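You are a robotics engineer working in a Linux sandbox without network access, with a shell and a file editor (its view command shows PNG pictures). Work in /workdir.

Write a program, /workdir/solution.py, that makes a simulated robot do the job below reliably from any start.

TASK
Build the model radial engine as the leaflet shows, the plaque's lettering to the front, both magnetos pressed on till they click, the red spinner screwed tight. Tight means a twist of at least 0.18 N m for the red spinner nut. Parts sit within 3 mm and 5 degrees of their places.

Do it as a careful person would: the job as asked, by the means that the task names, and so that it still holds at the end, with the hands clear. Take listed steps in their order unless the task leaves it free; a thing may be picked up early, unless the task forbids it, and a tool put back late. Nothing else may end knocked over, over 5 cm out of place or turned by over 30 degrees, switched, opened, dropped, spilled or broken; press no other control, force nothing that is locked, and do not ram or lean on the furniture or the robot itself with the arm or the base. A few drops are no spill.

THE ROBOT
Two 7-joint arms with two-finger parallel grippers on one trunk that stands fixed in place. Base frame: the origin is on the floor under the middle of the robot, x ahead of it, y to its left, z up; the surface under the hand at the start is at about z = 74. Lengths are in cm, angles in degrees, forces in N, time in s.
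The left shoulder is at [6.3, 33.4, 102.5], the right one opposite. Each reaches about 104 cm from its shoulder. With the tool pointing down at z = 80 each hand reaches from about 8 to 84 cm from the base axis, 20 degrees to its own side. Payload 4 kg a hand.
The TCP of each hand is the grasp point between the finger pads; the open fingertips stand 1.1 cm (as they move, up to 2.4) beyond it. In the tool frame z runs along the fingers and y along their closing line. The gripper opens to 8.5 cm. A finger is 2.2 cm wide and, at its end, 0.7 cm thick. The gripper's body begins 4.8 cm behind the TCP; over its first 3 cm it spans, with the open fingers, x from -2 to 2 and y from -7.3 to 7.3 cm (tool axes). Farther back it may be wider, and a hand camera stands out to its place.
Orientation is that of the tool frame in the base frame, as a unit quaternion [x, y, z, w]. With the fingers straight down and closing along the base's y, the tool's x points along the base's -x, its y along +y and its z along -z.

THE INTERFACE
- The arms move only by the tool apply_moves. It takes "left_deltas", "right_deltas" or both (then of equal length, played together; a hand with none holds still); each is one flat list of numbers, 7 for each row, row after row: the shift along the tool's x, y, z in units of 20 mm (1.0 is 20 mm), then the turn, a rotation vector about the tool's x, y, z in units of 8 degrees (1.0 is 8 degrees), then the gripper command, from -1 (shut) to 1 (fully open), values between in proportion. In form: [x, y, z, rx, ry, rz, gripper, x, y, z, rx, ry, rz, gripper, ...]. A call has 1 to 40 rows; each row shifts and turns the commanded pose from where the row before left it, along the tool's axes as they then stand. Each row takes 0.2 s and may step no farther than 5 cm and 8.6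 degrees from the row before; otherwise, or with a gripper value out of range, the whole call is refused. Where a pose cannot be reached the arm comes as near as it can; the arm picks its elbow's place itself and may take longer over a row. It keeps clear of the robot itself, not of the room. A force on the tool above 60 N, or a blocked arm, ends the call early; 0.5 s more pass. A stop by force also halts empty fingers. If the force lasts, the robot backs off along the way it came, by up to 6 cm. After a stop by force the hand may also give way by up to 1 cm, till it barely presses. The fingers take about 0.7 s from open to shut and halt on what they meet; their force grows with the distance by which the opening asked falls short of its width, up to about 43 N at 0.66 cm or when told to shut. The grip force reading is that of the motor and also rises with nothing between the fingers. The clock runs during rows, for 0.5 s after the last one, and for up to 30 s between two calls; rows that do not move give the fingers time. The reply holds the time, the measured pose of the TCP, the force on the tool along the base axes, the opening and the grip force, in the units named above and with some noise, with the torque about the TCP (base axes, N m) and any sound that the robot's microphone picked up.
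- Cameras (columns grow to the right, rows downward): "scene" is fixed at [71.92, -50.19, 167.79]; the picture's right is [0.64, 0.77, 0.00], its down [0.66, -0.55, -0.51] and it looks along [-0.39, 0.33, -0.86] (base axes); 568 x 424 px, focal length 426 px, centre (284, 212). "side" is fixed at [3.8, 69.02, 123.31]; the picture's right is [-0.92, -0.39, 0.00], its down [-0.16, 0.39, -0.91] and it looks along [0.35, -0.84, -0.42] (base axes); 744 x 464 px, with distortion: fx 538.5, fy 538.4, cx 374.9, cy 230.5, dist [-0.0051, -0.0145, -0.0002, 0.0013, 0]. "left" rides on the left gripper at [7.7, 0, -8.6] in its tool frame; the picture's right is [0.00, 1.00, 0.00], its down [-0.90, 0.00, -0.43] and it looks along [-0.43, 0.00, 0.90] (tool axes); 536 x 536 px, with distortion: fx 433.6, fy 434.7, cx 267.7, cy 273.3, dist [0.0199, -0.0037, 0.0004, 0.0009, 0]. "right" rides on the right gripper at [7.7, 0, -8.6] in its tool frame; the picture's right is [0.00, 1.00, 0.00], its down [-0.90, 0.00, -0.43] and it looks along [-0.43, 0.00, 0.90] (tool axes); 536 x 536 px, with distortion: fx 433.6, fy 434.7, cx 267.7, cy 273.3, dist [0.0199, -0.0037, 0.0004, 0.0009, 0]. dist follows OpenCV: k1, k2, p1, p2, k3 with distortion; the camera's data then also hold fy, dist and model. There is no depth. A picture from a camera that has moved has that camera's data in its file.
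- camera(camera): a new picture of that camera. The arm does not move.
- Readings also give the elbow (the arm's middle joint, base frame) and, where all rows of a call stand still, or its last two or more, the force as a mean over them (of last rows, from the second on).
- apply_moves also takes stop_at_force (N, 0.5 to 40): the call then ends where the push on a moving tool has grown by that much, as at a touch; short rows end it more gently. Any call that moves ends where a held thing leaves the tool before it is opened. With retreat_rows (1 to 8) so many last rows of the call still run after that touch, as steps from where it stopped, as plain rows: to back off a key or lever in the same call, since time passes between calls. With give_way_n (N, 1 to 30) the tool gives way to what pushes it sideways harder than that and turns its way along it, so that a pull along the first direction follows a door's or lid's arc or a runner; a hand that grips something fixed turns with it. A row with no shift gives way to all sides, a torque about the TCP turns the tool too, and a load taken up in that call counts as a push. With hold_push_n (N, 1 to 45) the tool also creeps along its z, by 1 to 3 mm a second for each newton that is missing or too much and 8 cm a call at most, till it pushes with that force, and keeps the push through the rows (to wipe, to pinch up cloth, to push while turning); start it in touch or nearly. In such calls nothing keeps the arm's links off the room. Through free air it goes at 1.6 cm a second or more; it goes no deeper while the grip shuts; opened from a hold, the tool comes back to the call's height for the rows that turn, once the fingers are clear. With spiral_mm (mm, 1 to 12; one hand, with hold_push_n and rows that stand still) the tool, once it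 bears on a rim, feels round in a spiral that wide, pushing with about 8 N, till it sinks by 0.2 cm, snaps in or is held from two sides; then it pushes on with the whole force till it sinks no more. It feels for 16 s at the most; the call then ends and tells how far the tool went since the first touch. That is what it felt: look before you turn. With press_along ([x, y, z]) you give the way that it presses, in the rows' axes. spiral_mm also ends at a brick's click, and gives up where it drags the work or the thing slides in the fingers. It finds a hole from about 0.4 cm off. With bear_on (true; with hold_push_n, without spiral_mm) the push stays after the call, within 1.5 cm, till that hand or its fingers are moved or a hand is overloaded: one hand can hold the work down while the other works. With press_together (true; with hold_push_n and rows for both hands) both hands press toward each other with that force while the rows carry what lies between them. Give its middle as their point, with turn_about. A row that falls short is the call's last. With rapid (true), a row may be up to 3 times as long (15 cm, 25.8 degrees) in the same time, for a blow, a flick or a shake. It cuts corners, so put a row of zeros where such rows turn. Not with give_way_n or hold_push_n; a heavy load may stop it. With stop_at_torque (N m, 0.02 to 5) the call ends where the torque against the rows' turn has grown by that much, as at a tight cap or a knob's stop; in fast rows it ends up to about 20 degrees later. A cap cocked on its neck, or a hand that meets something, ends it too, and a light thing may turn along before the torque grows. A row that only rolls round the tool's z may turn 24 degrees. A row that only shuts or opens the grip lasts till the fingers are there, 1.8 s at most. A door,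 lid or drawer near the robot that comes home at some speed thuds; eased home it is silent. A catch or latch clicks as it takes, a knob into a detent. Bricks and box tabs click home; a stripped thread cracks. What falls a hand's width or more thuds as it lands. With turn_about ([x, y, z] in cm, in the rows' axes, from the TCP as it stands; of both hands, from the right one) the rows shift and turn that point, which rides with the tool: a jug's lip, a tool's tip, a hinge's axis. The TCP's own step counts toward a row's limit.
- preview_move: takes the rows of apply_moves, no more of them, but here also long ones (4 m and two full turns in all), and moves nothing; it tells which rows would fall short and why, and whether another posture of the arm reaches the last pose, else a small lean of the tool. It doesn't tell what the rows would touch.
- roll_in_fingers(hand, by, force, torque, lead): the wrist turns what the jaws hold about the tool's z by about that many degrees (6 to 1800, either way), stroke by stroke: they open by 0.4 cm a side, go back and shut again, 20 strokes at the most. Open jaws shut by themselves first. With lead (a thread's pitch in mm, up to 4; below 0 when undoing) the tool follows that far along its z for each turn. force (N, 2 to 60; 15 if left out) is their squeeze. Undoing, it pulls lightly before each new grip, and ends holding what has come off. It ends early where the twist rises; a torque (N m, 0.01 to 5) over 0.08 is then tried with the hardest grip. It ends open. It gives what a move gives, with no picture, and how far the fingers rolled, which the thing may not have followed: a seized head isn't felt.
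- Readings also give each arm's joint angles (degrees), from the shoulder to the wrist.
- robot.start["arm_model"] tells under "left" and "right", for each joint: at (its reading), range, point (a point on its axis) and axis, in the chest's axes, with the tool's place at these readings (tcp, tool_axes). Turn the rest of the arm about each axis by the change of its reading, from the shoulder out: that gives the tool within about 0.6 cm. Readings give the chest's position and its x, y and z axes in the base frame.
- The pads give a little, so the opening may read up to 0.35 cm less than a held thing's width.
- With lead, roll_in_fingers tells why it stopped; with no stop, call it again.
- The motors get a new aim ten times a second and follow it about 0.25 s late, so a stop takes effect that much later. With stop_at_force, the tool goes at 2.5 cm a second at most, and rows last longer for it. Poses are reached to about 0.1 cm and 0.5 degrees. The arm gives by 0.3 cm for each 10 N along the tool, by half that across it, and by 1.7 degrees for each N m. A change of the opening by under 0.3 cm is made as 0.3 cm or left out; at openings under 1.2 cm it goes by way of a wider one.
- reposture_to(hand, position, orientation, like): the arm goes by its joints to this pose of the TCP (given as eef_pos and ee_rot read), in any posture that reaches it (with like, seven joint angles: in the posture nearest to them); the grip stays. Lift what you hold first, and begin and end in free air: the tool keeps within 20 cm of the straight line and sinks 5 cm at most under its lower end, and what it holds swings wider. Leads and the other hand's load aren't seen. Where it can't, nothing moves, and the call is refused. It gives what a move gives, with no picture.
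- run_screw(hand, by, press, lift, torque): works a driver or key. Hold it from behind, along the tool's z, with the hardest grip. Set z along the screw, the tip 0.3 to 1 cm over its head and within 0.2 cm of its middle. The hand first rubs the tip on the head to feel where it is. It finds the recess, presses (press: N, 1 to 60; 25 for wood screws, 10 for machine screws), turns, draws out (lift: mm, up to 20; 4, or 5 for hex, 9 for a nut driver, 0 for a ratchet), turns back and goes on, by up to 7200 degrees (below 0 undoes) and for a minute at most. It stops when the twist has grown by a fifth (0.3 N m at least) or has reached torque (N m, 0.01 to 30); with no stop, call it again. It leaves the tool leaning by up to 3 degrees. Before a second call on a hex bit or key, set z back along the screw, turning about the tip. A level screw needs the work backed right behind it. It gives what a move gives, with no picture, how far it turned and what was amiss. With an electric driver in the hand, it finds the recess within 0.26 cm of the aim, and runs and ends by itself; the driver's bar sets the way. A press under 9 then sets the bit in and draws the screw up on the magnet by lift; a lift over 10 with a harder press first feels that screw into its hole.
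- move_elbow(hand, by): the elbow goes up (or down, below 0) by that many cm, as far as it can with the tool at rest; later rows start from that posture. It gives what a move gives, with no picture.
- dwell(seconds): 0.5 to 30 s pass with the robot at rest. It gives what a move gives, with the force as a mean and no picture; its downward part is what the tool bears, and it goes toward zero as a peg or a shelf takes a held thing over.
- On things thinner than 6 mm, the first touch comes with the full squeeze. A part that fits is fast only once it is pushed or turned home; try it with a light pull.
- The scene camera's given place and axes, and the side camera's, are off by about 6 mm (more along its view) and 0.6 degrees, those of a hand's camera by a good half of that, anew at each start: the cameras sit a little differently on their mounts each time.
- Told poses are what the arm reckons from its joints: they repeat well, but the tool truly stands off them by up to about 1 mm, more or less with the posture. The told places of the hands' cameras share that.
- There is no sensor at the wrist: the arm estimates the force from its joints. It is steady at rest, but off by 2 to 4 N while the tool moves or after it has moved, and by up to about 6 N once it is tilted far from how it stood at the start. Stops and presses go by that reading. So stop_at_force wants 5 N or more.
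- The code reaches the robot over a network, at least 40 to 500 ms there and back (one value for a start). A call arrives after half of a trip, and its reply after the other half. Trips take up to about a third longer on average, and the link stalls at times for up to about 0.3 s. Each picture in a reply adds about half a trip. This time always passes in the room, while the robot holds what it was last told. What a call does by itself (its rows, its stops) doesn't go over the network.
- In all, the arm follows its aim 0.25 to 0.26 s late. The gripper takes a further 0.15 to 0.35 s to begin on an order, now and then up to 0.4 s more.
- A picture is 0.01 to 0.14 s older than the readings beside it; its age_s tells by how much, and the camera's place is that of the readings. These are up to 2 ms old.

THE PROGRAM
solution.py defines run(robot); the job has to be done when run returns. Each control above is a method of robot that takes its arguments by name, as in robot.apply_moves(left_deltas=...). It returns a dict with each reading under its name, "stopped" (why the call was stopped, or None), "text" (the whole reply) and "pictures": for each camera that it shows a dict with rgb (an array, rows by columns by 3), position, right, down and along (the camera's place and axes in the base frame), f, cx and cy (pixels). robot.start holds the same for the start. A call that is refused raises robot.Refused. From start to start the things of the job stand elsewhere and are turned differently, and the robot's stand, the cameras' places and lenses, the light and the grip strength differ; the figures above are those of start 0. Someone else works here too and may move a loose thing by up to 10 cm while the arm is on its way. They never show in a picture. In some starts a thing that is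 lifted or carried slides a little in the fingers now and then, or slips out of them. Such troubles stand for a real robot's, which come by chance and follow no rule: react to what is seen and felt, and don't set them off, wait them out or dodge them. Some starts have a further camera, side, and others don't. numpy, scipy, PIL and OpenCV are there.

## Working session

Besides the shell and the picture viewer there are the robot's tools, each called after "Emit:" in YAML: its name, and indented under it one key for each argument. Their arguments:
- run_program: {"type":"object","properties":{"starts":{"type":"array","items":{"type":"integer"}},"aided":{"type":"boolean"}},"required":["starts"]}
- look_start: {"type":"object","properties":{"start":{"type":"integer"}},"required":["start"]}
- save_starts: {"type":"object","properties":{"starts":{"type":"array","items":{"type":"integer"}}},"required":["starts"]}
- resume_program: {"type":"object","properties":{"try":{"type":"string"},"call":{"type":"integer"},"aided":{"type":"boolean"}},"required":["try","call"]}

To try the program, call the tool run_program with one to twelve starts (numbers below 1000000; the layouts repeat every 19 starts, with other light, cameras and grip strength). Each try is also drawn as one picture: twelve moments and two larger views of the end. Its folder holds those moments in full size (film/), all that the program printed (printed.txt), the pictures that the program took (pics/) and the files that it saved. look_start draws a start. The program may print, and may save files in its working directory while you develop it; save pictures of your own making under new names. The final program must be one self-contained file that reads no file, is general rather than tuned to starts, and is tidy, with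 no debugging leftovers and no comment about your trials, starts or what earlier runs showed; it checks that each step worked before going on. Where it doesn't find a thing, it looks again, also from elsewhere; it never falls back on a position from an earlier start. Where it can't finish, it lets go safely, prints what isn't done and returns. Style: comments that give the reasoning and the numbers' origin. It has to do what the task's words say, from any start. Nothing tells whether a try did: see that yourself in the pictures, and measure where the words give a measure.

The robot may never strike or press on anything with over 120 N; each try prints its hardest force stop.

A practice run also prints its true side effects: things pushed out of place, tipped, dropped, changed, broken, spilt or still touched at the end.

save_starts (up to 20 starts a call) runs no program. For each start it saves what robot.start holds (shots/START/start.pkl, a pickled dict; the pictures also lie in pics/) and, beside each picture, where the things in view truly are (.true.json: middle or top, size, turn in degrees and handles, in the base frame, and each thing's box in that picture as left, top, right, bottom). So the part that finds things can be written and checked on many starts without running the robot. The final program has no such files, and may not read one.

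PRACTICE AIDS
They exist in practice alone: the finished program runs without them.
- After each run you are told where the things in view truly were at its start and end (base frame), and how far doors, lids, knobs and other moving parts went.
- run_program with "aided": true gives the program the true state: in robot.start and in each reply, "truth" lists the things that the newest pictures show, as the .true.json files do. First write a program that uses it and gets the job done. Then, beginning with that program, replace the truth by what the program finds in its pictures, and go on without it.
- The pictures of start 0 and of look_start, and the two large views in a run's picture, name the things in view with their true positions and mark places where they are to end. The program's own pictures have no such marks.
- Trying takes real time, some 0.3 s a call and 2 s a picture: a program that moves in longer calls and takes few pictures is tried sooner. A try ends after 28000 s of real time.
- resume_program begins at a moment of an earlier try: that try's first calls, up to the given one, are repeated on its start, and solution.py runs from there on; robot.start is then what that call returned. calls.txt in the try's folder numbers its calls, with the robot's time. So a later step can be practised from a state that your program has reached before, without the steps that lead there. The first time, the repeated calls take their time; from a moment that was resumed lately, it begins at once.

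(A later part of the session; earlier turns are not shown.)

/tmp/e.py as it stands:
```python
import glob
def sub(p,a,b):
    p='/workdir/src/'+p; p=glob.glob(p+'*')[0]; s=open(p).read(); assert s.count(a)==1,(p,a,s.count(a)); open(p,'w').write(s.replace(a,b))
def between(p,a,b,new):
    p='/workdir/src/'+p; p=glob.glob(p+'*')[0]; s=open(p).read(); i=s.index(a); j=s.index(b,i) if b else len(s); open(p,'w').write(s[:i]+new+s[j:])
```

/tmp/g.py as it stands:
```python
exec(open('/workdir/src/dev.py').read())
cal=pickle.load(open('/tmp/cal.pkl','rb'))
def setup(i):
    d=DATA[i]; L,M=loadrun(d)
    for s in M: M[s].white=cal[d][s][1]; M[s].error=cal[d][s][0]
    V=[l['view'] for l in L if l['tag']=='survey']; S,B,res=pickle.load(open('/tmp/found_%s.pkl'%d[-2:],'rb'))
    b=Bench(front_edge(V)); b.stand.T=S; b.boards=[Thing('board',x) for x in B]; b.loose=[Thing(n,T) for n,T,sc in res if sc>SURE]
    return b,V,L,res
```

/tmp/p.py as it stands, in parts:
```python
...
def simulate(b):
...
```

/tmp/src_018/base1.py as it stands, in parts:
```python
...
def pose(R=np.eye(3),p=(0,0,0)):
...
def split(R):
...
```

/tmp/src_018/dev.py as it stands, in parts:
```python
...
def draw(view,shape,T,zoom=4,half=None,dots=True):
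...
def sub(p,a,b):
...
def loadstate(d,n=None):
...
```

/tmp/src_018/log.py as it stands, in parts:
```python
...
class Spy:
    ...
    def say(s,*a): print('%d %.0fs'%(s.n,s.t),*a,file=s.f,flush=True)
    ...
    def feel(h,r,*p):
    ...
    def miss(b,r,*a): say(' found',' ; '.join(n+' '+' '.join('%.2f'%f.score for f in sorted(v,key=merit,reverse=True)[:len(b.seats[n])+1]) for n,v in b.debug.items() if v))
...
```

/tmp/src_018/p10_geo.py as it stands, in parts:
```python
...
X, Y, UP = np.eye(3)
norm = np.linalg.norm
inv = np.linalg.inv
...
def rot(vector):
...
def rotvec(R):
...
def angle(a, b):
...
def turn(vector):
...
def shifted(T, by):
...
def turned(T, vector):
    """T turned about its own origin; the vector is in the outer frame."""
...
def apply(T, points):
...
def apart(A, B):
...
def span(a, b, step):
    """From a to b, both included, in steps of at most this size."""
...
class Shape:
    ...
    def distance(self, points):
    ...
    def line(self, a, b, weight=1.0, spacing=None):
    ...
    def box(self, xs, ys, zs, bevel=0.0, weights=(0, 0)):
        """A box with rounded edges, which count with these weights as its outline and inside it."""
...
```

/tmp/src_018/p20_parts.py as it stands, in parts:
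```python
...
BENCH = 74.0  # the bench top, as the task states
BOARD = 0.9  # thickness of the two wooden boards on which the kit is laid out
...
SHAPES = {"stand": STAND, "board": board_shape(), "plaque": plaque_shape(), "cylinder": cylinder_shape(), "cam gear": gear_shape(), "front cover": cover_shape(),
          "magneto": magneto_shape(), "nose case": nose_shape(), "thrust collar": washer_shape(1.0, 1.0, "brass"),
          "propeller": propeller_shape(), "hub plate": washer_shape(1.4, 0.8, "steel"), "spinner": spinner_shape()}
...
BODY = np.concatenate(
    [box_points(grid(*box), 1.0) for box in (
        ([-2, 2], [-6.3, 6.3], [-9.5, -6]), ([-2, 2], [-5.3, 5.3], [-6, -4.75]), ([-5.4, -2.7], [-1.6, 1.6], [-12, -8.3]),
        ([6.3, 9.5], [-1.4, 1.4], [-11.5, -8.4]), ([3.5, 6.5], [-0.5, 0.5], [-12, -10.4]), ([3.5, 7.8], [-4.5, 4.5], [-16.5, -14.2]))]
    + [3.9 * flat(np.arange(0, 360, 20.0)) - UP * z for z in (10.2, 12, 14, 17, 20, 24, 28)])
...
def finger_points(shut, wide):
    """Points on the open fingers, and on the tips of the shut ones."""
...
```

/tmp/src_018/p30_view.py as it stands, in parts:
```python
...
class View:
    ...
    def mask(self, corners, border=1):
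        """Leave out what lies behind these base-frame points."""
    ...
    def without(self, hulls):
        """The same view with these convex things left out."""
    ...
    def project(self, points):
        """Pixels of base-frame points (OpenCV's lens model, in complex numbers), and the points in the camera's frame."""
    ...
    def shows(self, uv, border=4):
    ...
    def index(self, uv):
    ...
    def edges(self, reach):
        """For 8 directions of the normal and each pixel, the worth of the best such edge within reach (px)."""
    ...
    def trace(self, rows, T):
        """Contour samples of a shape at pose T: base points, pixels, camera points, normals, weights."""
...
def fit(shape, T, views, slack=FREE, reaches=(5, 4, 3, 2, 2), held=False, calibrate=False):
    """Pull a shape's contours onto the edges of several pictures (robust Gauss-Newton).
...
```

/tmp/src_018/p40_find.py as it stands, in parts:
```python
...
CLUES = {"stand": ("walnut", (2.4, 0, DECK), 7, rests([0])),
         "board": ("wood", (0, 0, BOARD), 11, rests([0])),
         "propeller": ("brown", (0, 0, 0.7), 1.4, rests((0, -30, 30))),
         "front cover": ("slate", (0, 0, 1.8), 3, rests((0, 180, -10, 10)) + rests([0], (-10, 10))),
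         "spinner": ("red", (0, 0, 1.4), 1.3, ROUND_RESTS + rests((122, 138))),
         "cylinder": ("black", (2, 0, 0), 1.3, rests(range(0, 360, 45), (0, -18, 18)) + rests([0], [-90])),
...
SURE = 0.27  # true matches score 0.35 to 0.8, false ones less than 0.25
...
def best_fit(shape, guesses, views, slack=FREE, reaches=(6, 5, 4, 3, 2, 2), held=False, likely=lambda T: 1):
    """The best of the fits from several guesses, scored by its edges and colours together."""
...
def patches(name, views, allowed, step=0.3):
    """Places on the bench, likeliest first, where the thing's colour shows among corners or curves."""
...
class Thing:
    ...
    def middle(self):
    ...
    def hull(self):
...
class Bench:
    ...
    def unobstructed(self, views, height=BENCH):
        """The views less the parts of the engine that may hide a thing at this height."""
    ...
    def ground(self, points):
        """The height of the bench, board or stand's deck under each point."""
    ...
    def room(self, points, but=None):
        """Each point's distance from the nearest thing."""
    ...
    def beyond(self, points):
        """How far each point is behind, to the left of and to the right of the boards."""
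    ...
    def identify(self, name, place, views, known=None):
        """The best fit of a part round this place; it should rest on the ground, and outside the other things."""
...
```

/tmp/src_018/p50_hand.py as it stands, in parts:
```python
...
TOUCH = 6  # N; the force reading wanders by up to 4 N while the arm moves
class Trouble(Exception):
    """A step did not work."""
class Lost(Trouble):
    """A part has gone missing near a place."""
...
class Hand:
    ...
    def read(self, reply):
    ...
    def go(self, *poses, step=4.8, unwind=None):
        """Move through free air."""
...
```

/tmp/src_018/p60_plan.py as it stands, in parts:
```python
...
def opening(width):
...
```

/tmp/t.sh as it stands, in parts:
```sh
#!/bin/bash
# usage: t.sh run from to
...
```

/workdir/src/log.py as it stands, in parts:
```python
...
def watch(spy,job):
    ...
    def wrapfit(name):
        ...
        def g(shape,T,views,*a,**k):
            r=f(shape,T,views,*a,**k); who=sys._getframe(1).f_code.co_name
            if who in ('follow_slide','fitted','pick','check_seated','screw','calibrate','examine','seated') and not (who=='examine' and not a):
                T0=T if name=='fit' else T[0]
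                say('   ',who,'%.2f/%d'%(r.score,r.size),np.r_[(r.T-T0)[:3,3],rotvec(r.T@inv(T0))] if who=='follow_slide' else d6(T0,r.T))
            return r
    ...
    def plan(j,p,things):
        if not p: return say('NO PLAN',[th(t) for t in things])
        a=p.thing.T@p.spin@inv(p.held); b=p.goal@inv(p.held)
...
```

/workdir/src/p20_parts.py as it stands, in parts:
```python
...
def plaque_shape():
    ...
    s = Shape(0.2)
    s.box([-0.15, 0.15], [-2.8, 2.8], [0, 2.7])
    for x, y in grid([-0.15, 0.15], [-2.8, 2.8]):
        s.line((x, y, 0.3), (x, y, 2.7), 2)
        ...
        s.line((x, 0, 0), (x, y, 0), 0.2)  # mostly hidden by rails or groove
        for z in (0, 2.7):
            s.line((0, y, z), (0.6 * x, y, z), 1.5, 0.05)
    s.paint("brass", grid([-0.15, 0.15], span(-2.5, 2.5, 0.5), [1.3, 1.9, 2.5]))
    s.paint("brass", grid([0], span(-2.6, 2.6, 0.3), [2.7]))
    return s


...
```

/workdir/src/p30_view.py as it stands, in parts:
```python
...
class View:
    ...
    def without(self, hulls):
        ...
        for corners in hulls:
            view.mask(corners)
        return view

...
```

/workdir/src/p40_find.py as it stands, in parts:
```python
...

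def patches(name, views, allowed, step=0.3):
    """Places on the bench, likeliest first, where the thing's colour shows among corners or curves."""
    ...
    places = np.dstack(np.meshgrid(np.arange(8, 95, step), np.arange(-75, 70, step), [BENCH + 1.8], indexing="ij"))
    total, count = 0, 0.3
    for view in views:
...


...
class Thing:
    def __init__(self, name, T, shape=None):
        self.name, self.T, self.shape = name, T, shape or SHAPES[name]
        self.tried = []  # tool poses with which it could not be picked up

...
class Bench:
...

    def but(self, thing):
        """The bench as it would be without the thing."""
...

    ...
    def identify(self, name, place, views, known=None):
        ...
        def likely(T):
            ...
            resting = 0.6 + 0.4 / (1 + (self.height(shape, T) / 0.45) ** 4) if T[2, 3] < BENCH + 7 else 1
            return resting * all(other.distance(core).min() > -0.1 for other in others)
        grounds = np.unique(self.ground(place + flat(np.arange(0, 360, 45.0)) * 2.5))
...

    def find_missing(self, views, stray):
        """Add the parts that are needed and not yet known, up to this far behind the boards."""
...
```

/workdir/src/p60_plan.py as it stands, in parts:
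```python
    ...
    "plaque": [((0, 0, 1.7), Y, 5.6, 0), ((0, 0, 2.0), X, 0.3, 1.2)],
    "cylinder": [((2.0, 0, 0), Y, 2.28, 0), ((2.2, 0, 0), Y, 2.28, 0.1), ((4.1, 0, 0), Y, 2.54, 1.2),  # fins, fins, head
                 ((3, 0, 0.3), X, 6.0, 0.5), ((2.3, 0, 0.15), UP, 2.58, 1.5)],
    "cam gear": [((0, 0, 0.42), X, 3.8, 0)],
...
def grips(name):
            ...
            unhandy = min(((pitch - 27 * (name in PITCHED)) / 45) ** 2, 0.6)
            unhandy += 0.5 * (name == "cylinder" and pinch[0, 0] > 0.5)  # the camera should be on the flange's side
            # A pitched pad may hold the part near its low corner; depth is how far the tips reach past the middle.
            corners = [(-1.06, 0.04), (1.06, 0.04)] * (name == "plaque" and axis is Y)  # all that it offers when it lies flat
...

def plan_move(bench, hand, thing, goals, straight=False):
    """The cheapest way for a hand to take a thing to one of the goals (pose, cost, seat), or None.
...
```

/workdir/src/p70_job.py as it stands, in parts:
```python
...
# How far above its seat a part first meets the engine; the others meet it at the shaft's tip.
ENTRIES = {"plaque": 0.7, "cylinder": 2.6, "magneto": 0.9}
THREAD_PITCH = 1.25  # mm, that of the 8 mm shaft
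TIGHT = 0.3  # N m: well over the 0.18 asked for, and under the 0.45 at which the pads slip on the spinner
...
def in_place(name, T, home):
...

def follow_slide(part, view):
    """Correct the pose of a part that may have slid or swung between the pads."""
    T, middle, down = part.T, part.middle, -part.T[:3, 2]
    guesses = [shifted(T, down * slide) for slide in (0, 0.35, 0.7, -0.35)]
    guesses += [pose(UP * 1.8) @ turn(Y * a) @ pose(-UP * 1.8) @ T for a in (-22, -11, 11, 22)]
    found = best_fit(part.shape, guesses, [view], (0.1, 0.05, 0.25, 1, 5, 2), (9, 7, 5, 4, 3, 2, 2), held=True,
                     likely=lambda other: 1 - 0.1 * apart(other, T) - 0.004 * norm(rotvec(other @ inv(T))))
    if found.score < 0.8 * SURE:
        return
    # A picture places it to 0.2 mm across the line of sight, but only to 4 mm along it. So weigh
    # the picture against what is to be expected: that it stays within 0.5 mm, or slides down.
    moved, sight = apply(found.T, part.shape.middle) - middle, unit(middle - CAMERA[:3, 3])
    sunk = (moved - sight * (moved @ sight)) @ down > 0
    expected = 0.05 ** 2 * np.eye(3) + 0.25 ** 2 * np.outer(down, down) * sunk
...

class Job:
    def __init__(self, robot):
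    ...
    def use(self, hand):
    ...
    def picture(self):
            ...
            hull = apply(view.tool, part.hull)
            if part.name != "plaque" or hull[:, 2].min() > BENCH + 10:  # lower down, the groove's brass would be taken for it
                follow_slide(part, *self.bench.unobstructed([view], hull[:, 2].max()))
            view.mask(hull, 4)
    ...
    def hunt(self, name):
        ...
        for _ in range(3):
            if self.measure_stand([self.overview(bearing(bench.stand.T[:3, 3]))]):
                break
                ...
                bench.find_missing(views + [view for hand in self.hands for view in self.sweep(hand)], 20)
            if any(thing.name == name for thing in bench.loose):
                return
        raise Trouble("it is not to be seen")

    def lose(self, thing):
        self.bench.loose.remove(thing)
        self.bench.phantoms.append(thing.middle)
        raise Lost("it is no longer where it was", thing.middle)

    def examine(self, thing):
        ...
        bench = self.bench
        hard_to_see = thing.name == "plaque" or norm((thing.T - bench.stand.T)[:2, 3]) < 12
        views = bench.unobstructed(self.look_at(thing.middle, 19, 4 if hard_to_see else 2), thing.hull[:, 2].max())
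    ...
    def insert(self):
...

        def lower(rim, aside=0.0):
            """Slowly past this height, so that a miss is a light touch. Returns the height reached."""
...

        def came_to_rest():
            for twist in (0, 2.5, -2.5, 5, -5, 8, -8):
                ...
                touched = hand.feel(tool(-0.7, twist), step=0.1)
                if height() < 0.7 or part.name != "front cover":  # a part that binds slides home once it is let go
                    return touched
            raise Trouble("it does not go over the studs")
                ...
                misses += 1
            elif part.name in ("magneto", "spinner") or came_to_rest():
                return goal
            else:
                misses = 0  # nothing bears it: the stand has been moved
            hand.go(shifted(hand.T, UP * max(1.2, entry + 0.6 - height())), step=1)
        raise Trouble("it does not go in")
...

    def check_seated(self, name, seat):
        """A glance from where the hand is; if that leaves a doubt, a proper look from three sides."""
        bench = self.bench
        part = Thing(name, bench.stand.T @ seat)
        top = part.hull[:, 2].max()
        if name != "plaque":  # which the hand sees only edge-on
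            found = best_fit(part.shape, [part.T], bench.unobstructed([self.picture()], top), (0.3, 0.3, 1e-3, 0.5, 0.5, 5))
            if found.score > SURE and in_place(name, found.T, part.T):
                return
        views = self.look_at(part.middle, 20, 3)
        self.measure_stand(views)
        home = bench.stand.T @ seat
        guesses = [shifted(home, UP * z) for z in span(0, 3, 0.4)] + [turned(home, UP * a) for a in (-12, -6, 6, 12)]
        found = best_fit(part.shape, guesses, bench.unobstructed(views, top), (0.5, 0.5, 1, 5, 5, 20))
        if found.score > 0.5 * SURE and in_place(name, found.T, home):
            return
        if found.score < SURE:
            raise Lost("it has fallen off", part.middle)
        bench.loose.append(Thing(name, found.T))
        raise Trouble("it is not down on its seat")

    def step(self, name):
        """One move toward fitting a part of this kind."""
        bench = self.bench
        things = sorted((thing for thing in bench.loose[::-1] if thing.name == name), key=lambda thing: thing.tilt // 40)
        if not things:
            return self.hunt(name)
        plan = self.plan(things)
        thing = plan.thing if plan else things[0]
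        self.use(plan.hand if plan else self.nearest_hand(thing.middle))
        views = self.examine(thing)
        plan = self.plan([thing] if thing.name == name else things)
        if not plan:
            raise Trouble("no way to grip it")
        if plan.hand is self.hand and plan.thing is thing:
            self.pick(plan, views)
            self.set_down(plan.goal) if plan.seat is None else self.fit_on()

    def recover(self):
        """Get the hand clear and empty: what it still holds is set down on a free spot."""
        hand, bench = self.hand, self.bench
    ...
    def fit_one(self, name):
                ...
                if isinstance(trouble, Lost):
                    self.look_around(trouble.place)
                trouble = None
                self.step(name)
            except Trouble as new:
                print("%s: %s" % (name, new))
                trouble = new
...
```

```bash
cd /workdir; cat > /tmp/a.py <<'E'
exec(open('/workdir/src/dev.py').read())
src=open('/workdir/src/p70_job.py').read(); src=src[src.index('def follow_slide'):src.index('class Job')]
def variant(*subs):
    s=src
    for a,b in subs: assert a in s; s=s.replace(a,b)
    g=dict(globals()); exec(s,g); return g['follow_slide']
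SL="(0.1, 0.05, 0.25, 1, 5, 2)"; G="(0, 0.35, 0.7, -0.35)"
V={'old':follow_slide,'t015':variant((SL,"(0.015, 0.015, 0.015, 0.2, 2, 0.5)"),(G,"(0,.2,.4,.6,.8,-.2,-.4)")),'t03':variant((SL,"(0.03, 0.03, 0.02, 0.2, 3, 0.5)"),(G,"(0,.25,.5,.75,-.25)"))}
items=[]
for run in sorted(glob.glob('/workdir/runs/018_start4[346]')):
    L,job=loadstate(run)
    for i,l in enumerate(L):
        if l['carried'] and l['carried'][0]=='cylinder' and l['tag'].startswith('overview') and not L[i-1]['carried']: items.append((run[-2:],l['n'],l['view'],np.array(l['carried'][1])))
print(len(items))
foot=np.array([.1,0,-1.25])
for k,f in list(V.items()):
    out=[]
    for pert in (np.eye(4),pose(UP*.3),pose([2,0,0])@turn(Y*7)@pose([-2,0,0])):
        r=[]
        for run,n,v,T in items:
            p=Thing('cylinder',T@pert); f(p,v); D=inv(T)@p.T; r.append([*(apply(D,foot)-foot)[[0,2]],rotvec(D)[1]])
        r=np.array(r); out.append('mean %s sd %s'%(r.mean(0).round(2),r.std(0).round(2)))
        if len(out)==1: print(k,r[:,2].round(1))
    print(k,out,flush=True)
E
time OMP_NUM_THREADS=1 python3 /tmp/a.py
```

```text
21
old [ 2.2  3.6 -0.  -0.   0.   0.  -1.3  0.   0.   0.  -0.   0.   0.   0.   0.   3.8  0.  -0.   0.  -0.   0. ]
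old ['mean [0.01 0.03 0.39] sd [0.02 0.08 1.21]', 'mean [-0.02  0.07  0.24] sd [0.02 0.06 0.59]', 'mean [-0.03  0.16  4.35] sd [0.08 0.15 3.12]']
t015 [ 2.9  4.5  1.2 -0.   0.   0.  -0.   0.   0.   0.  -0.   0.   0.   0.   0.   0.   0.  -0.   0.  -0.   0. ]
t015 ['mean [0.01 0.03 0.42] sd [0.03 0.06 1.14]', 'mean [-0.01  0.07  0.  ] sd [0.01 0.05 0.01]', 'mean [-0.07  0.15  4.74] sd [0.06 0.11 2.34]']
t03 [ 2.7  0.   1.7 -0.   0.   0.  -0.8  0.   0.   0.  -0.   0.   4.1  0.   1.   0.   0.  -0.   0.   0.1  0. ]
t03 ['mean [0.01 0.03 0.42] sd [0.04 0.06 1.1 ]', 'mean [-0.04  0.14  1.23] sd [0.05 0.1  1.89]', 'mean [-0.08  0.17  5.17] sd [0.05 0.11 2.16]']
real	0m46.689s
user	0m45.412s
sys	0m0.388s
```

```bash
cd /workdir; cat > /tmp/a.py <<'E'
exec(open('/workdir/src/dev.py').read())
ims=[]
for run,idx in (('43',(37,51)),('44',(37,53))):
    L,job=loadstate('/workdir/runs/018_start'+run)
    for i in idx:
        l=L[i]; v=l['view']; T=np.array(l['carried'][1]); v.rgb=(255*(v.rgb/255)**.6).astype(np.uint8)
        ims.append(draw(v,SHAPES['cylinder'],v.tool@T,zoom=800,half=125)[:,200:600])
        print([ '%.2f'%fit(SHAPES['cylinder'],T@pose([2,0,0])@turn(Y*a)@pose([-2,0,0]),[v],(.015,.015,.015,.01,.01,.01),(5,3,2,2),held=True).score for a in range(-10,11,2)])
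cv2.imwrite('/workdir/v/a.png',np.hstack(ims)[...,::-1])
E
OMP_NUM_THREADS=1 python3 /tmp/a.py
```

```text
['0.07', '0.20', '0.23', '0.26', '0.33', '0.41', '0.40', '0.44', '0.38', '0.33', '0.35']
['0.24', '0.24', '0.29', '0.33', '0.34', '0.34', '0.35', '0.32', '0.38', '0.33', '0.33']
['0.35', '0.41', '0.42', '0.43', '0.44', '0.45', '0.41', '0.27', '0.28', '0.29', '0.29']
['0.19', '0.22', '0.25', '0.20', '0.35', '0.40', '0.38', '0.20', '0.15', '0.24', '0.23']
```

View /workdir/v/a.png

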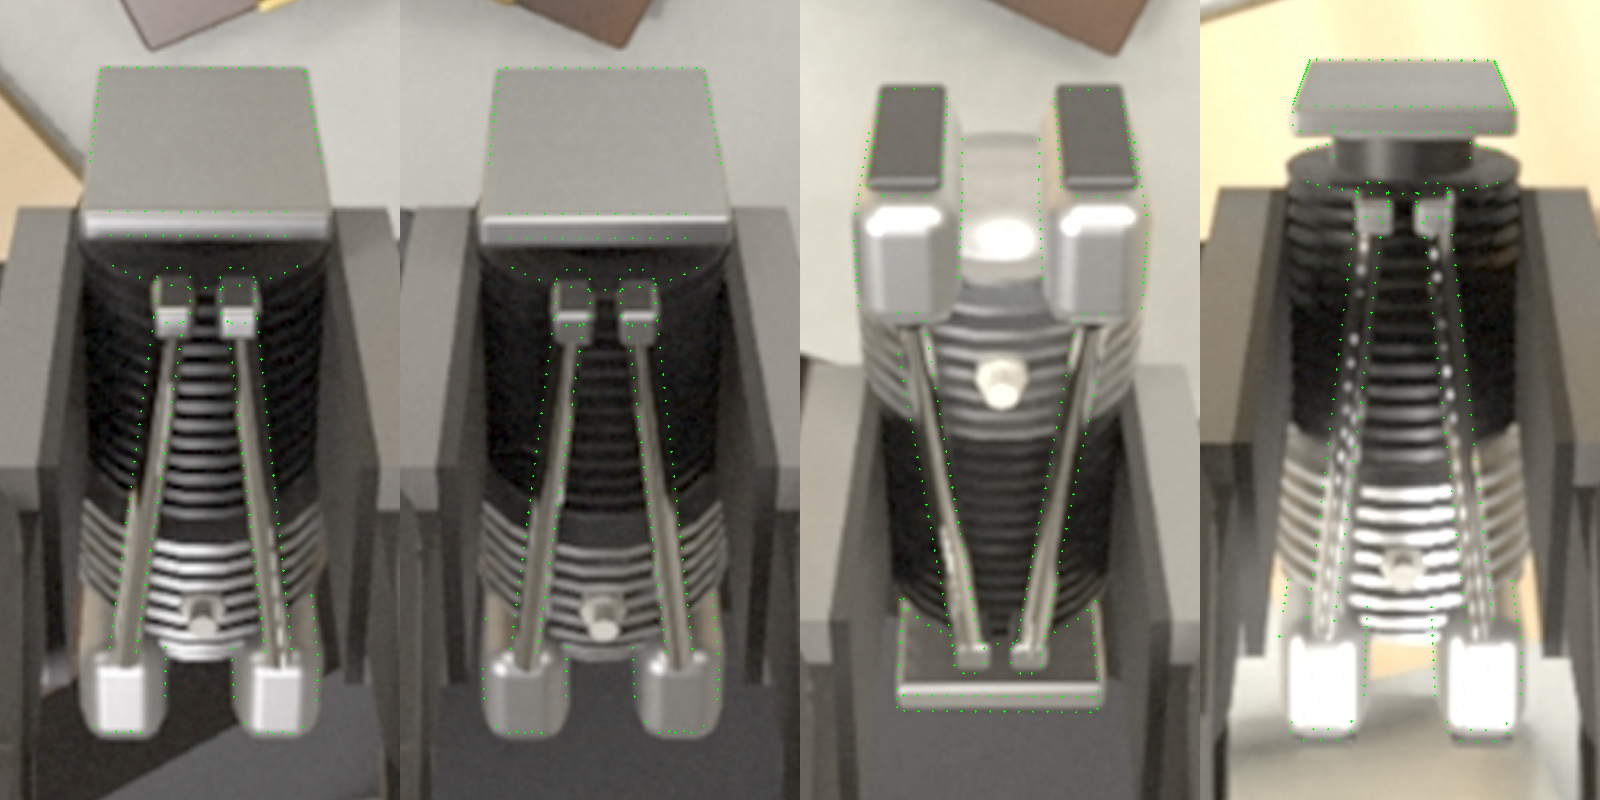

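```bash
cd /workdir; python3 - <<'E'
exec(open('/tmp/e.py').read())
# plaque model
sub('p20',"""        for z in (0, 2.7):
            s.line((0, y, z), (0.6 * x, y, z), 1.5, 0.05)
""","""        s.line((0, y, 2.7), (0.6 * x, y, 2.7), 1.5, 0.05)
""")
sub('p20',"""    s.box([-0.15, 0.15], [-2.8, 2.8], [0, 2.7])
""","""    s.crispness = 0.8  # its faces mirror the ground
    s.box([-0.15, 0.15], [-2.8, 2.8], [0, 2.7])
""")
# search on the ground
between('p40','def patches(','    total, count = 0, 0.3','''def patches(name, views, allowed, ground=lambda places: BENCH + BOARD, step=0.3):
    """Places on the bench, likeliest first, where the thing's colour shows among corners or curves."""
    colour, _, radius, _ = CLUES[name]
    places = np.dstack(np.meshgrid(np.arange(8, 95, step), np.arange(-75, 70, step), [0.0], indexing="ij"))
    places[..., 2] = ground(places) + 0.9
''')
sub('p40',"""    def __init__(self, name, T, shape=None):
        self.name, self.T, self.shape = name, T, shape or SHAPES[name]
""","""    def __init__(self, name, T, shape=None, doubtful=False):
        self.name, self.T, self.shape, self.doubtful = name, T, shape or SHAPES[name], doubtful
""")
between('p40','    def find_missing(',None,'''    def missing(self, name):
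        return len(self.seats.get(name, ())) - sum(thing.name == name for thing in self.loose)

    def find_missing(self, views, stray):
        """Add the parts that are needed and not yet known, up to this far behind the boards."""
        def allowed(places):
            behind, left, right = self.beyond(places)
            return (places[..., 0] > self.front) & (behind < stray) & (np.maximum(left, right) < stray + 6) & (self.room(places) > 0.6)
        views = [view.without(thing.hull for thing in self.loose) for view in self.unobstructed(views)]
        for name in CLUES:
            missing, fits = self.missing(name), []
            for place in patches(name, views, allowed, self.ground)[:missing + 4] if missing > 0 else []:
                seeing = self.seeing(place, 2.5, views)
                if seeing:
                    fits.append(self.identify(name, place, seeing))
                if CLUES[name][0] != "steel" and sum(found.score > 1.5 * SURE for found in fits) > missing - (missing == 1):
                    break  # steel is too common a colour to stop at the first good match
            self.debug = getattr(self, "debug", {}); self.debug[name] = fits
            for T, score, _ in sorted(fits, key=merit, reverse=True):
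                thing = Thing(name, T, doubtful=score < 1.4 * SURE)
                phantom = thing.doubtful and any(norm(thing.middle - place) < 1.5 for place in self.phantoms)
                if self.missing(name) and score > SURE and not phantom and self.room(thing.middle[None])[0] > 0.5:
                    self.loose.append(thing)
''')
E
cat > /tmp/a.py <<'E'
exec(open('/workdir/src/dev.py').read())
for n0,a,z in ((152,142,152),(446,446,457),(446,433,445)):
    L,job=loadstate('/workdir/runs/018_start44',n0); b=job.bench
    views=[l['view'] for l in L if a<l['n']<=z][-4:]
    b.loose=[t for t in b.loose if norm(t.middle-[30.5,6.4,77.6])>1]
    t0=time.time(); b.find_missing(views,6)
    print(len(views),['%.2f/%d %s'%(x.score,x.size,apply(x.T,SHAPES['cylinder'].middle).round(1)) for x in b.debug['cylinder']],time.time()-t0)
    if a==446: V=views; U=b.unobstructed(views)
ims=[]
for v,u in zip(V,U):
    im=v.rgb.copy(); im[u.free==0]//=2
    c=v.project(np.array([52.9,-1.8,77.4]))[0]; M=np.array([[1.6,0,200-1.6*c[0]],[0,1.6,200-1.6*c[1]]])
    ims.append(cv2.warpAffine(im,M,(400,400),flags=cv2.INTER_CUBIC))
cv2.imwrite('/workdir/v/a.png',np.hstack(ims)[...,::-1])
E
OMP_NUM_THREADS=1 python3 /tmp/a.py
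```

```text
4 ['0.32/706 [53.  -1.8 77.2]', '0.33/708 [53.  -1.8 77.3]', '0.20/221 [43.9 -8.7 77.8]', '0.09/534 [46.  -1.3 77.2]'] 13.60877251625061
4 ['0.35/676 [53.  -1.8 77.3]', '0.00/323 [38.2 -7.9 76.8]', '0.17/703 [53.  -1.6 77.2]', '0.00/567 [41.5  1.  75.4]', '0.11/628 [50.8 -4.3 77.5]'] 13.051396608352661
4 ['0.26/156 [40.4 -7.3 79. ]', '0.31/203 [43.9 -1.  77.5]', '0.00/743 [40.3 -7.2 75.3]', '0.12/231 [47.2 -0.3 77.6]'] 6.848979473114014
```

View /workdir/v/a.png

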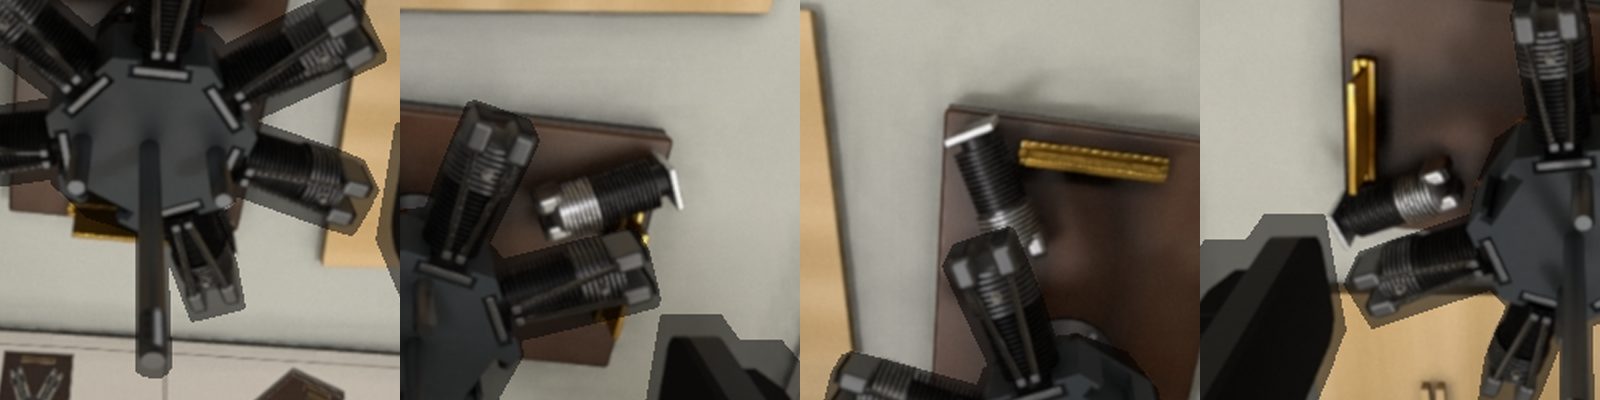

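```bash
cd /workdir; python3 - <<'E'
exec(open('/tmp/e.py').read())
sub('p30',"            view.mask(corners)\n        return view","            view.mask(corners, 2)\n        return view")
sub('p40',"""            return resting * all(other.distance(core).min() > -0.1 for other in others)""",
"""            alone = all(other.distance(core).min() > -0.1 for other in others)
            return resting * alone * (1 if len(views) > 1 else 0.75)  # a single picture is easily matched by chance""")
# grips
sub('p60',"""[((2.0, 0, 0), Y, 2.28, 0), ((2.2, 0, 0), Y, 2.28, 0.1), ((4.1, 0, 0), Y, 2.54, 1.2),  # fins, fins, head
                 ((3, 0, 0.3), X, 6.0, 0.5), ((2.3, 0, 0.15), UP, 2.58, 1.5)],""",
"""[*(((x, 0, 0), Y, 2.28, 0) for x in (1.85, 1.95, 2.05, 2.2)),  # by the fins
                 ((4.1, 0, 0), Y, 2.54, 1.2), ((3, 0, 0.3), X, 6.0, 0.5), ((2.3, 0, 0.15), UP, 2.58, 1.5)],""")
sub('p60',"""            unhandy += 0.5 * (name == "cylinder" and pinch[0, 0] > 0.5)  # the camera should be on the flange's side
""","""            if name == "cylinder" and axis is Y:  # the camera should see the flange, and not from behind the shaft
                unhandy += 1.3 if pinch[0, 0] > 0.5 else 0.9 * (pitch < 15)
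""")
sub('p60',"def plan_move(",'''def way_in(bench, thing, tool, width):
    """A low way toward the middle of the boards: a part is not raised high beside the bench's edge."""
    load = np.r_[apply(tool, np.r_[finger_points(width, opening(width)), BODY]), thing.hull, apply(thing.T, thing.shape.edges[:, :3])]
    middles = np.array([board.middle for board in bench.boards])
    inward = (np.clip(thing.middle, middles.min(0), middles.max(0)) - thing.middle) * [1, 1, 0]
    heights = (1.4, 3, 5)[int(thing.middle[0] > bench.front + 6):]  # over a board's edge, a flat part, any part
    limit = max(np.max(bench.beyond(load)), 0)
    for share, height, veer in itertools.product((1, 0.7, 0.4) * bool(norm(inward) > 4), heights, (0, 25, -25, 50, -50)):
        shift = rot(UP * veer) @ inward * share
        way = [UP * height + shift * f for f in span(0, 1, 1 / norm(shift))[1:]] + [UP * z + shift for z in span(height, 20, 2)]
        if shift[0] * inward[0] >= 0 and np.max(bench.beyond(load + shift)) <= limit and all(
                bench.room(load + step, thing).min() > 0.6 for step in way):
            return [UP * height, UP * height + shift]
    return None


def plan_move(''')
sub('p70',"""        self.bench.loose.remove(thing)
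        hand.carried, hand.load = Thing(thing.name, held), hand.gap
        hand.go(shifted(hand.T, UP * 3), shifted(hand.T, UP * 3 + plan.aside), step=1)
""","""        way = way_in(self.bench, thing, hand.T, plan.width) or [UP * 3, UP * 3 + plan.aside]
        self.bench.loose.remove(thing)
        hand.carried, hand.load = Thing(thing.name, held), hand.gap
        hand.go(*(shifted(hand.T, step) for step in [UP * 0.5, *way]), step=1.6)
""")
between('p70','def follow_slide(','    if found.score < 0.8 * SURE:','''def follow_slide(part, view):
    """Correct the pose of a part that may have slid or swung between the pads."""
    T, middle, down = part.T, part.middle, -part.T[:3, 2]
    if not view.shows(view.project(apply(view.tool, middle))[0]):
        return

    def best(guesses, slack, odds):
        return best_fit(part.shape, guesses, [view], slack, (9, 7, 5, 4, 3, 2, 2), held=True,
                        likely=lambda other: odds - 0.1 * apart(other, T) - 0.004 * norm(rotvec(other @ inv(T))))
    slid = [shifted(T, down * slide) for slide in span(-0.4, 1, 0.2)]
    swung = [pose(UP * 1.8) @ turn(Y * a) @ pose(-UP * 1.8) @ T for a in (-24, -17, -11, -6, 6, 11, 17, 24)]
    found = max(best(slid, (0.02, 0.02, 0.02, 0.2, 0.1, 0.5), 1), best(swung, (0.03, 0.02, 0.03, 0.2, 2, 0.5), 0.8), key=merit)
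''')
sub('p70',"""            if part.name != "plaque" or hull[:, 2].min() > BENCH + 10:  # lower down, the groove's brass would be taken for it
""","""            if part.name != "plaque":  # the lines of its lettering would be taken for its edges
""")
between('p70','        def lower(rim','        def came_to_rest','''        def lower(rim, aside=np.eye(4)):
            """Slowly past this height, so that a miss is a light touch. Returns the height reached."""
            hand.feel(tool(height()) @ aside, tool(rim + 0.45) @ aside)
            hand.feel(tool(max(rim - 0.8, -0.1)) @ aside, step=0.07, force=TOUCH - 1)
            return height()

        def gone_in():
            # The spinner sinks just 0.28 cm before its thread bears, and a slide in the fingers can hide
            # the 0.7 cm of the plaque or the 0.9 of a magneto. So compare these with a sure miss.
            if part.name == "spinner" or misses and entry < 1:
                rim = lower(entry, pose([0.33, 0.38, 0]))
                hand.go(shifted(hand.T, UP))
                return lower(rim) < rim - (0.15 if part.name == "spinner" else 0.35)
            rim = entry - 1.5 * (part.name == "front cover")  # which is hollow that deep
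            if lower(rim) < rim - CHAMFER and part.name == "cylinder":
                self.picture()  # caught on the rim, it may swing in the fingers before the arm feels it
            return height() < rim - CHAMFER and angle((hand.T @ part.T)[:3, 2], UP) < 6

''')
sub('p70',"""                if height() < 0.7 or part.name != "front cover":  # a part that binds slides home once it is let go
""","""                if height() < 0.7 or part.name != "front cover":
""")
sub('p70',"""            elif part.name in ("magneto", "spinner") or came_to_rest():
                return goal
            else:
                misses = 0  # nothing bears it: the stand has been moved
""","""            elif part.name not in ("magneto", "spinner") and not came_to_rest():
                misses = 0  # nothing bears it: the stand has been moved
            elif part.name == "cylinder" and height() > 0.7:
                misses = 0  # it would stay stuck, whereas a part that binds on the shaft slides home once it is let go
            else:
                return goal
""")
sub('p70',"THREAD_PITCH = 1.25","CHAMFER = 0.55  # a part that has missed its opening may still get this far past its entry\nTHREAD_PITCH = 1.25")
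between('p70','    def check_seated(','    def recover(','''    def check_seated(self, name, seat):
        """A glance from where the hand is; if that leaves a doubt, a proper look from three sides."""
        bench = self.bench
        part = Thing(name, bench.stand.T @ seat)
        top = part.hull[:, 2].max()
        if name != "plaque":  # which one picture cannot tell from its groove
            found = best_fit(part.shape, [part.T], bench.unobstructed([self.picture()], top), (0.3, 0.3, 1e-3, 0.5, 0.5, 5))
            if found.score > SURE and apart(found.T, part.T) < 0.13 and in_place(name, found.T, part.T):
                return
        views = self.look_at(part.middle, 20, 3)
        self.measure_stand(views)
        home, views = bench.stand.T @ seat, bench.unobstructed(views, top)
        at_home = best_fit(part.shape, [home], views, (0.05, 0.05, 0.05, 0.3, 0.3, 0.3), (3, 2, 2)).score
        guesses = [shifted(home, UP * z) for z in span(0, 3, 0.4)] + [turned(home, UP * a) for a in (-12, -6, 6, 12)]
        found = best_fit(part.shape, guesses, views, (0.5, 0.5, 1, 5, 5, 20))
        # It was felt to go home, so it takes a clearly better fit elsewhere to undo it.
        if found.score > max(SURE, 1.4 * at_home) and not in_place(name, found.T, home):
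            bench.loose.append(Thing(name, found.T))
            raise Trouble("it is not down on its seat")
        if max(at_home, found.score * in_place(name, found.T, home)) < 0.55 * SURE:
            raise Lost("it has fallen off", part.middle)

    def step(self, name):
        """One move toward fitting a part of this kind."""
        bench = self.bench
        things = sorted((thing for thing in bench.loose[::-1] if thing.name == name), key=lambda thing: thing.tilt // 40)
        if not things:
            return self.hunt(name)
        # One that lies under the engine, or may really do so, comes first: each further part would hem it in more.
        urgent = [thing for thing in things if thing.doubtful or bench.under_engine(thing)]
        plan = self.plan(urgent) or self.plan(things)
        thing = plan.thing if plan else things[0]
        self.use(plan.hand if plan else self.nearest_hand(thing.middle))
        views = self.examine(thing)
        plan = self.plan([thing] if thing.name == name else things)
        if not plan:
            raise Trouble("no way to grip it")
        if plan.hand is self.hand and plan.thing is thing:
            self.pick(plan, views)
            self.set_down(plan.goal) if plan.seat is None else self.fit_on()

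''')
sub('p70',"""thing.name == "plaque" or norm((thing.T - bench.stand.T)[:2, 3]) < 12""","""thing.name == "plaque" or bench.under_engine(thing)""")
sub('p40',"    def but(self, thing):","""    def under_engine(self, thing):
        return norm((thing.middle - self.stand.T[:3, 3])[:2]) < 12

    def but(self, thing):""")
sub('p70',"""            if any(thing.name == name for thing in bench.loose):
                return
        raise Trouble("it is not to be seen")""","""            if not bench.missing(name):
                return
        raise Trouble("it is not to be seen")""")
sub('p70',"""                    self.look_around(trouble.place)
                trouble = None
""","""                    self.look_around(trouble.place)
                    if self.bench.missing(name):
                        self.hunt(name)
                trouble = None
""")
sub('log',"if who in ('follow_slide',","if who in ('best',")
sub('log',"if who=='follow_slide' else","if who=='best' else")
sub('log',"        if not p: return say(","        if not p: return things and say(")
E
cat /tmp/p.py
```

```text
exec(open('/tmp/g.py').read())
class R: start=pickle.load(open('/workdir/shots/0/start.pkl','rb'))
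R.start.setdefault('text','')
hands=[Hand(R,'left'),Hand(R,'right')]
def desc(p):
    a=p.thing.T@p.spin@inv(p.held); b=p.goal@inv(p.held)
    return '%s c%.1f w%.1f d%.1f %d>%d%s'%(p.hand.side[0],p.cost,p.width,fingertip(p.width)-apply(p.held,[q[0] for q in PINCHES[p.thing.name] if q[2]==p.width][0])[2],np.sign(a[2,0])*angle(a[:3,2],-UP),np.sign(b[2,0])*angle(b[:3,2],-UP),' aside' if norm(p.aside)>0 else '')
def simulate(b):
    o=[]
    for name in SEATS:
        while b.seats[name]:
            things=sorted([t for t in b.loose if t.name==name],key=lambda t:t.tilt); t0=time.time()
            if not things: o.append('NO '+name); break
            for k in range(4):
                p=next(filter(None,(plan_fitting(b,hands,t) for t in things)),None)
                if p: break
                q=next(filter(None,(plan_setting_down(b,hands,t) for t in things)),None)
                if not q: break
                o.append('[relay %d>%d %s]'%(q.thing.tilt,angle(q.goal[:3,2],UP),desc(q))); q.thing.T=q.goal; things=[q.thing]
                if q.thing.tilt<45: T=turned(q.goal,swing(q.goal[:3,2],UP)); q.thing.T=shifted(T,-UP*b.height(q.thing.shape,T))
            if not p: o.append('FAIL '+name); b.seats[name].pop(); continue
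            o.append('%s %s%s'%(name[:3],desc(p),' SLOW%d'%(time.time()-t0) if time.time()-t0>12 else '')); b.loose.remove(p.thing); b.fill(name,p.seat)
    return '; '.join(o)
if __name__=='__main__':
  for i in sys.argv[1:]:
    b,V,L,res=setup(int(i))
    for t in b.loose: t.T=shifted(t.T,-UP*b.height(t.shape,t.T))
    print(DATA[int(i)][-2:],simulate(b),flush=True)
```

```bash
cd /workdir; python3 - <<'E'
s=open('/tmp/p.py').read()
s=s.replace("exec(open('/tmp/g.py').read())","exec(open('/workdir/src/dev.py').read())")
s=s.replace("' aside' if norm(p.aside)>0 else '')","(' aside' if norm(p.aside)>0 else '')+wi(p,a))")
s=s.replace("def desc(p):","""def wi(p,a):
    w=way_in(b,p.thing,a,p.width); e=p.thing.middle[0]-b.front
    return '' if e>10 else ' e%d:'%e+('h%.0f+%d'%(w[0][2],w[1][0]) if w else 'NONE')
def desc(p):""")
s=s[:s.index("if __name__")]+"""if __name__=='__main__':
  for i in sys.argv[1:]:
    L,job=loadstate('/workdir/runs/'+i); b=job.bench
    print(i,simulate(b),flush=True)
"""
open('/tmp/p2.py','w').write(s)
E
export OMP_NUM_THREADS=1; time (python3 /tmp/p2.py 018_start43 018_start45 > /tmp/o1 2>&1 & python3 /tmp/p2.py 018_start46 018_start42 > /tmp/o2 2>&1; wait); cat /tmp/o1 /tmp/o2
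```

```text
018_start43 pla l c0.7 w5.6 d0.8 -6>-6; cyl l c2.0 w2.3 d0.8 0>0; cyl l c2.5 w2.3 d0.3 18>18; cyl l c2.1 w2.3 d0.8 0>0 e8:h3+9; cyl l c2.0 w2.3 d0.8 0>0; [relay 93>0 l c6.2 w6.0 d0.2 -47>47]; cyl l c1.9 w2.3 d0.3 18>17; [relay 102>0 l c6.7 w6.0 d0.1 55>-47 e2:h1+16]; cyl l c2.1 w2.3 d0.8 0>0; [relay 177>89 l c4.0 w6.0 d0.4 -40>48 e0:h1+13]; [relay 89>0 l c3.5 w6.0 d0.5 -47>42]; cyl l c2.4 w2.3 d0.8 0>0; cam r c2.3 w3.8 d0.1 28>30; fro r c1.4 w7.2 d0.5 30>29; mag r c1.0 w1.8 d0.8 0>0; mag r c1.4 w1.8 d0.4 -7>-5; nos r c1.1 w3.0 d0.4 0>0; thr l c2.2 w2.0 d0.2 14>-29 e9:h3+8; pro r c1.3 w2.8 d0.5 6>6; hub r c1.2 w2.8 d0.4 -2>0 e5:h1+12; spi r c1.2 w2.8 d0.4 1>0
018_start45 pla l c1.0 w5.6 d0.8 -6>6; cyl l c1.7 w2.3 d0.3 18>17; cyl l c2.1 w2.3 d0.3 18>17; cyl r c1.8 w2.3 d0.3 17>18; cyl l c2.3 w2.3 d0.3 18>17 e9:h3+9 SLOW14; cyl l c2.4 w2.3 d0.3 18>18; [relay 0>0 l c1.2 w6.0 d0.8 17>18]; cyl r c2.1 w2.3 d0.3 18>18 e9:h3+9; [relay 94>0 l c5.6 w6.0 d0.4 -40>53 e4:h1+14]; cyl r c2.5 w2.3 d0.3 17>17 e9:h3+9; cam r c1.9 w3.8 d0.1 29>30; fro r c1.0 w7.2 d0.5 30>29; mag r c0.8 w1.8 d0.5 -11>-11; mag r c0.8 w1.8 d0.5 -11>-12; nos r c0.7 w3.0 d0.4 0>0; thr r c0.9 w2.0 d0.4 0>-5 e5:h3+13; pro r c6.0 w2.8 d-0.0 -38>-36; hub r c0.8 w2.8 d0.4 -1>-5; spi r c0.8 w2.8 d0.4 1>0
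018_start46 pla l c0.7 w5.6 d0.8 0>0; cyl l c2.8 w2.3 d0.5 0>0; cyl l c1.8 w2.3 d0.3 17>17 SLOW21; cyl l c2.4 w2.3 d0.3 18>17 e6:h3+5 SLOW23; cyl l c1.8 w2.3 d0.3 18>18 SLOW23; cyl l c2.4 w2.3 d0.8 0>0 SLOW18; cyl l c2.3 w2.3 d0.3 14>18 SLOW16; [relay 0>0 l c3.3 w6.0 d0.2 17>17 aside e9:h3+9]; cyl l c2.6 w2.3 d0.3 17>17 SLOW20; cam r c2.0 w3.8 d0.1 29>30; fro r c1.1 w7.2 d0.5 29>29; mag r c0.8 w1.8 d0.5 -12>-11; mag r c1.0 w1.8 d0.5 -12>-12; nos r c0.8 w3.0 d0.4 0>0; thr r c1.3 w2.0 d0.2 -9>-11 e8:h3+9; pro r c3.0 w2.8 d0.2 -21>-17; hub r c1.6 w2.8 d0.2 -17>-18 e5:h1+13; spi r c1.2 w2.8 d0.2 -1>0
018_start42 pla l c1.1 w5.6 d0.8 5>6; cyl l c1.9 w2.3 d0.3 18>18; cyl l c2.0 w2.3 d0.3 18>18; cyl l c2.2 w2.3 d0.2 17>17; cyl r c2.1 w2.3 d0.3 18>17; cyl r c2.4 w2.3 d0.1 18>17 e3:h1+16; cyl l c2.9 w2.3 d0.8 0>0; cyl r c2.1 w2.3 d0.8 -1>0 e9:h3+10; cam r c1.9 w3.8 d0.1 29>29; fro r c1.0 w7.2 d0.5 29>29; mag r c0.8 w1.8 d0.5 -12>-12; mag r c0.8 w1.8 d0.5 -11>-11; nos r c0.7 w3.0 d0.4 0>0; thr r c0.7 w2.0 d0.4 -6>-6; pro r c1.6 w2.8 d0.5 -15>-23; hub r c1.0 w2.8 d0.2 1>0 e9:h3+6; spi r c0.7 w2.8 d0.4 -1>0
real	2m48.130s
user	4m32.349s
sys	0m0.412s
```

```bash
cd /workdir; python3 - <<'E'
import re,glob
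for f in sorted(glob.glob('runs/01[78]_*/trace.txt')):
    out=[];cur=None
    for l in open(f):
        w=l.split()
        if w[2]=='plan' : 
            m=re.search(r'lean (\S+) held \[(.*?)\].*(seat|RELAY)',l); plan=(w[3],m.group(1),m.group(2).split()[0],m.group(3))
        if w[2]=='feel' and w[3]=='pick':
            cur=None
            if plan[0]=='cylinder' and plan[3]=='seat': cur=[plan[1]+'/'+plan[2]]; out.append(cur)
        if cur and w[2]=='feel' and w[4]=='True':
            z=re.search(r'left \[(.*?)\]',l).group(1).split()[2]; cur.append(w[3][0]+z)
    if out: print(f[5:16],' | '.join(' '.join(c[:7]) for c in out))
E
/tmp/t.sh 018_start46 385 399 110 | grep -v -e ' pic ' -e '<'
```

```text
017_start19 12>11/2.35 | 12>11/2.35 i1.34 i0.72 i0.39 s1.02 | 18>17/2.28 | 14>17/2.28 i0.21 | 15>18/2.28 | 11>11/2.35 i0.78 i0.54 i0.3 | -5>-6/2.39 i1.52 i1.47 i1.47 | 12>11/2.35 | 11>11/2.35 | 11>12/2.35
017_start39 -5>-6/2.39 i1.57 i1.52 i1.5 s0.4 | 18>18/2.28 | -14>-18/-2.28 | 12>18/2.28 i0.17 | 11>11/2.35 | 11>11/2.35 | -5>-6/2.39 i0.68 i1.51 i1.44 i1.44 s0.34 | -5>-6/2.39 i0.72 i0.64 i0.93 i0.64 i0.74 i0.35 | -5>-6/2.39
017_start40 12>12/2.35 | 11>11/2.35 | 23>24/2.19 | -11>-11/2.35 i1.32 i1.3 i1.31 | 11>12/2.35 | 11>11/2.35 | -6>-5/2.39 i1.16 i0.81 i1.18 i0.84 i0.83 | 12>11/2.35 i0.45 i0.45 i0.44 | 12>11/2.35 i0.26 | 12>12/2.35 i0.39 i0.23
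017_start41 18>18/2.28 | 12>12/2.35 | -5>-5/2.39 | 12>12/2.35 | 12>12/2.35 i0.3 s0.28 | 12>11/2.35 | 12>12/2.35 | 8>17/2.28 | -5>-6/2.39 i0.6 i0.54 i0.87
018_start43 0>0/2.2 l0.07 c0.84 | 0>0/2.2 | 0>0/2.2 l0.36 c0.64 c1.82 | 0>0/2.2 c0.78 | 0>0/2.2 c0.77 | 0>0/2.2 | 0>0/2.2 c0.79 | 0>0/2.2 c0.78
018_start44 -26>-5/-1.99 l0.46 c1.75 c2.92 | 17>17/1.9 c0.75 | 0>0/2.2 c0.79 | 0>0/2.2 l0.56 s0.6 | 0>0/2.2 | 0>0/2.2 c0.9 | 0>0/2.2 l0.62 c0.86 | -12>0/2.2 c0.81 | 1>0/2.2 c0.87
018_start46 -3>0/2.2 l0.01 c0.75 | 0>0/2.2 l0.34 c0.53 c1.71 | 17>17/1.9 c0.7 | 0>0/2.2 c0.75 | 0>0/2.2 l0.53 c0.9 | 0>0/2.2 l0.89 c0.78 | 0>0/2.2 c0.77
387 follow_slide 0.47/248 [0.08 0.01 -0.15 0.45 0.47 0.27]
387 slid [-0.01 -0.01 -0.01] [0. 0 0.]
387 fitted 0.64/522 [-0.04 -0.03 -0.03 0 0 -0.09]
390 follow_slide 0.55/95 [0.03 0.01 -0.02 0.42 -0.32 0.2 ]
390 slid [0 0 -0.] [0. 0 0.]
390 fitted 0.58/905 [0.01 0.01 0.01 0 0 0.05]
391 feel lower False left [0.05 -0.02 0.01] F [-1.8 -0.6 1.3] gap 2.29
392 feel lower True left [-0.06 0.01 0.53] F [0.4 1.3 1.9] gap 2.29
394 follow_slide 0.53/105 [0.04 0.01 -0.02 0.6 0.45 0.16]
394 slid [0. 0 0.04] [0. 0 0.]
394 fitted 0.59/901 [-0.01 0.01 0 0 0 -0.02]
395 feel lower False left [0.03 -0.01 -0.07] F [-2.2 0.8 1.6] gap 2.29
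396 feel lower False left [-0.01 0.05 0.08] F [-2.3 2. 3.1] gap 2.29
397 follow_slide 0.34/41 [-0.01 -0.01 -0.4 0.02 -1.34 0.67]
397 slid [-0.2 -0.04 -0.18] [0. -0.07 0.04]
398 feel came_to_rest False left [0.11 -0.13 -0.05] F [-2.1 -0.4 1.1] gap 2.29
399 feel came_to_rest True left [0.12 -0.08 0.9 ] F [-1.4 -1.3 1.1] gap 2.29
```

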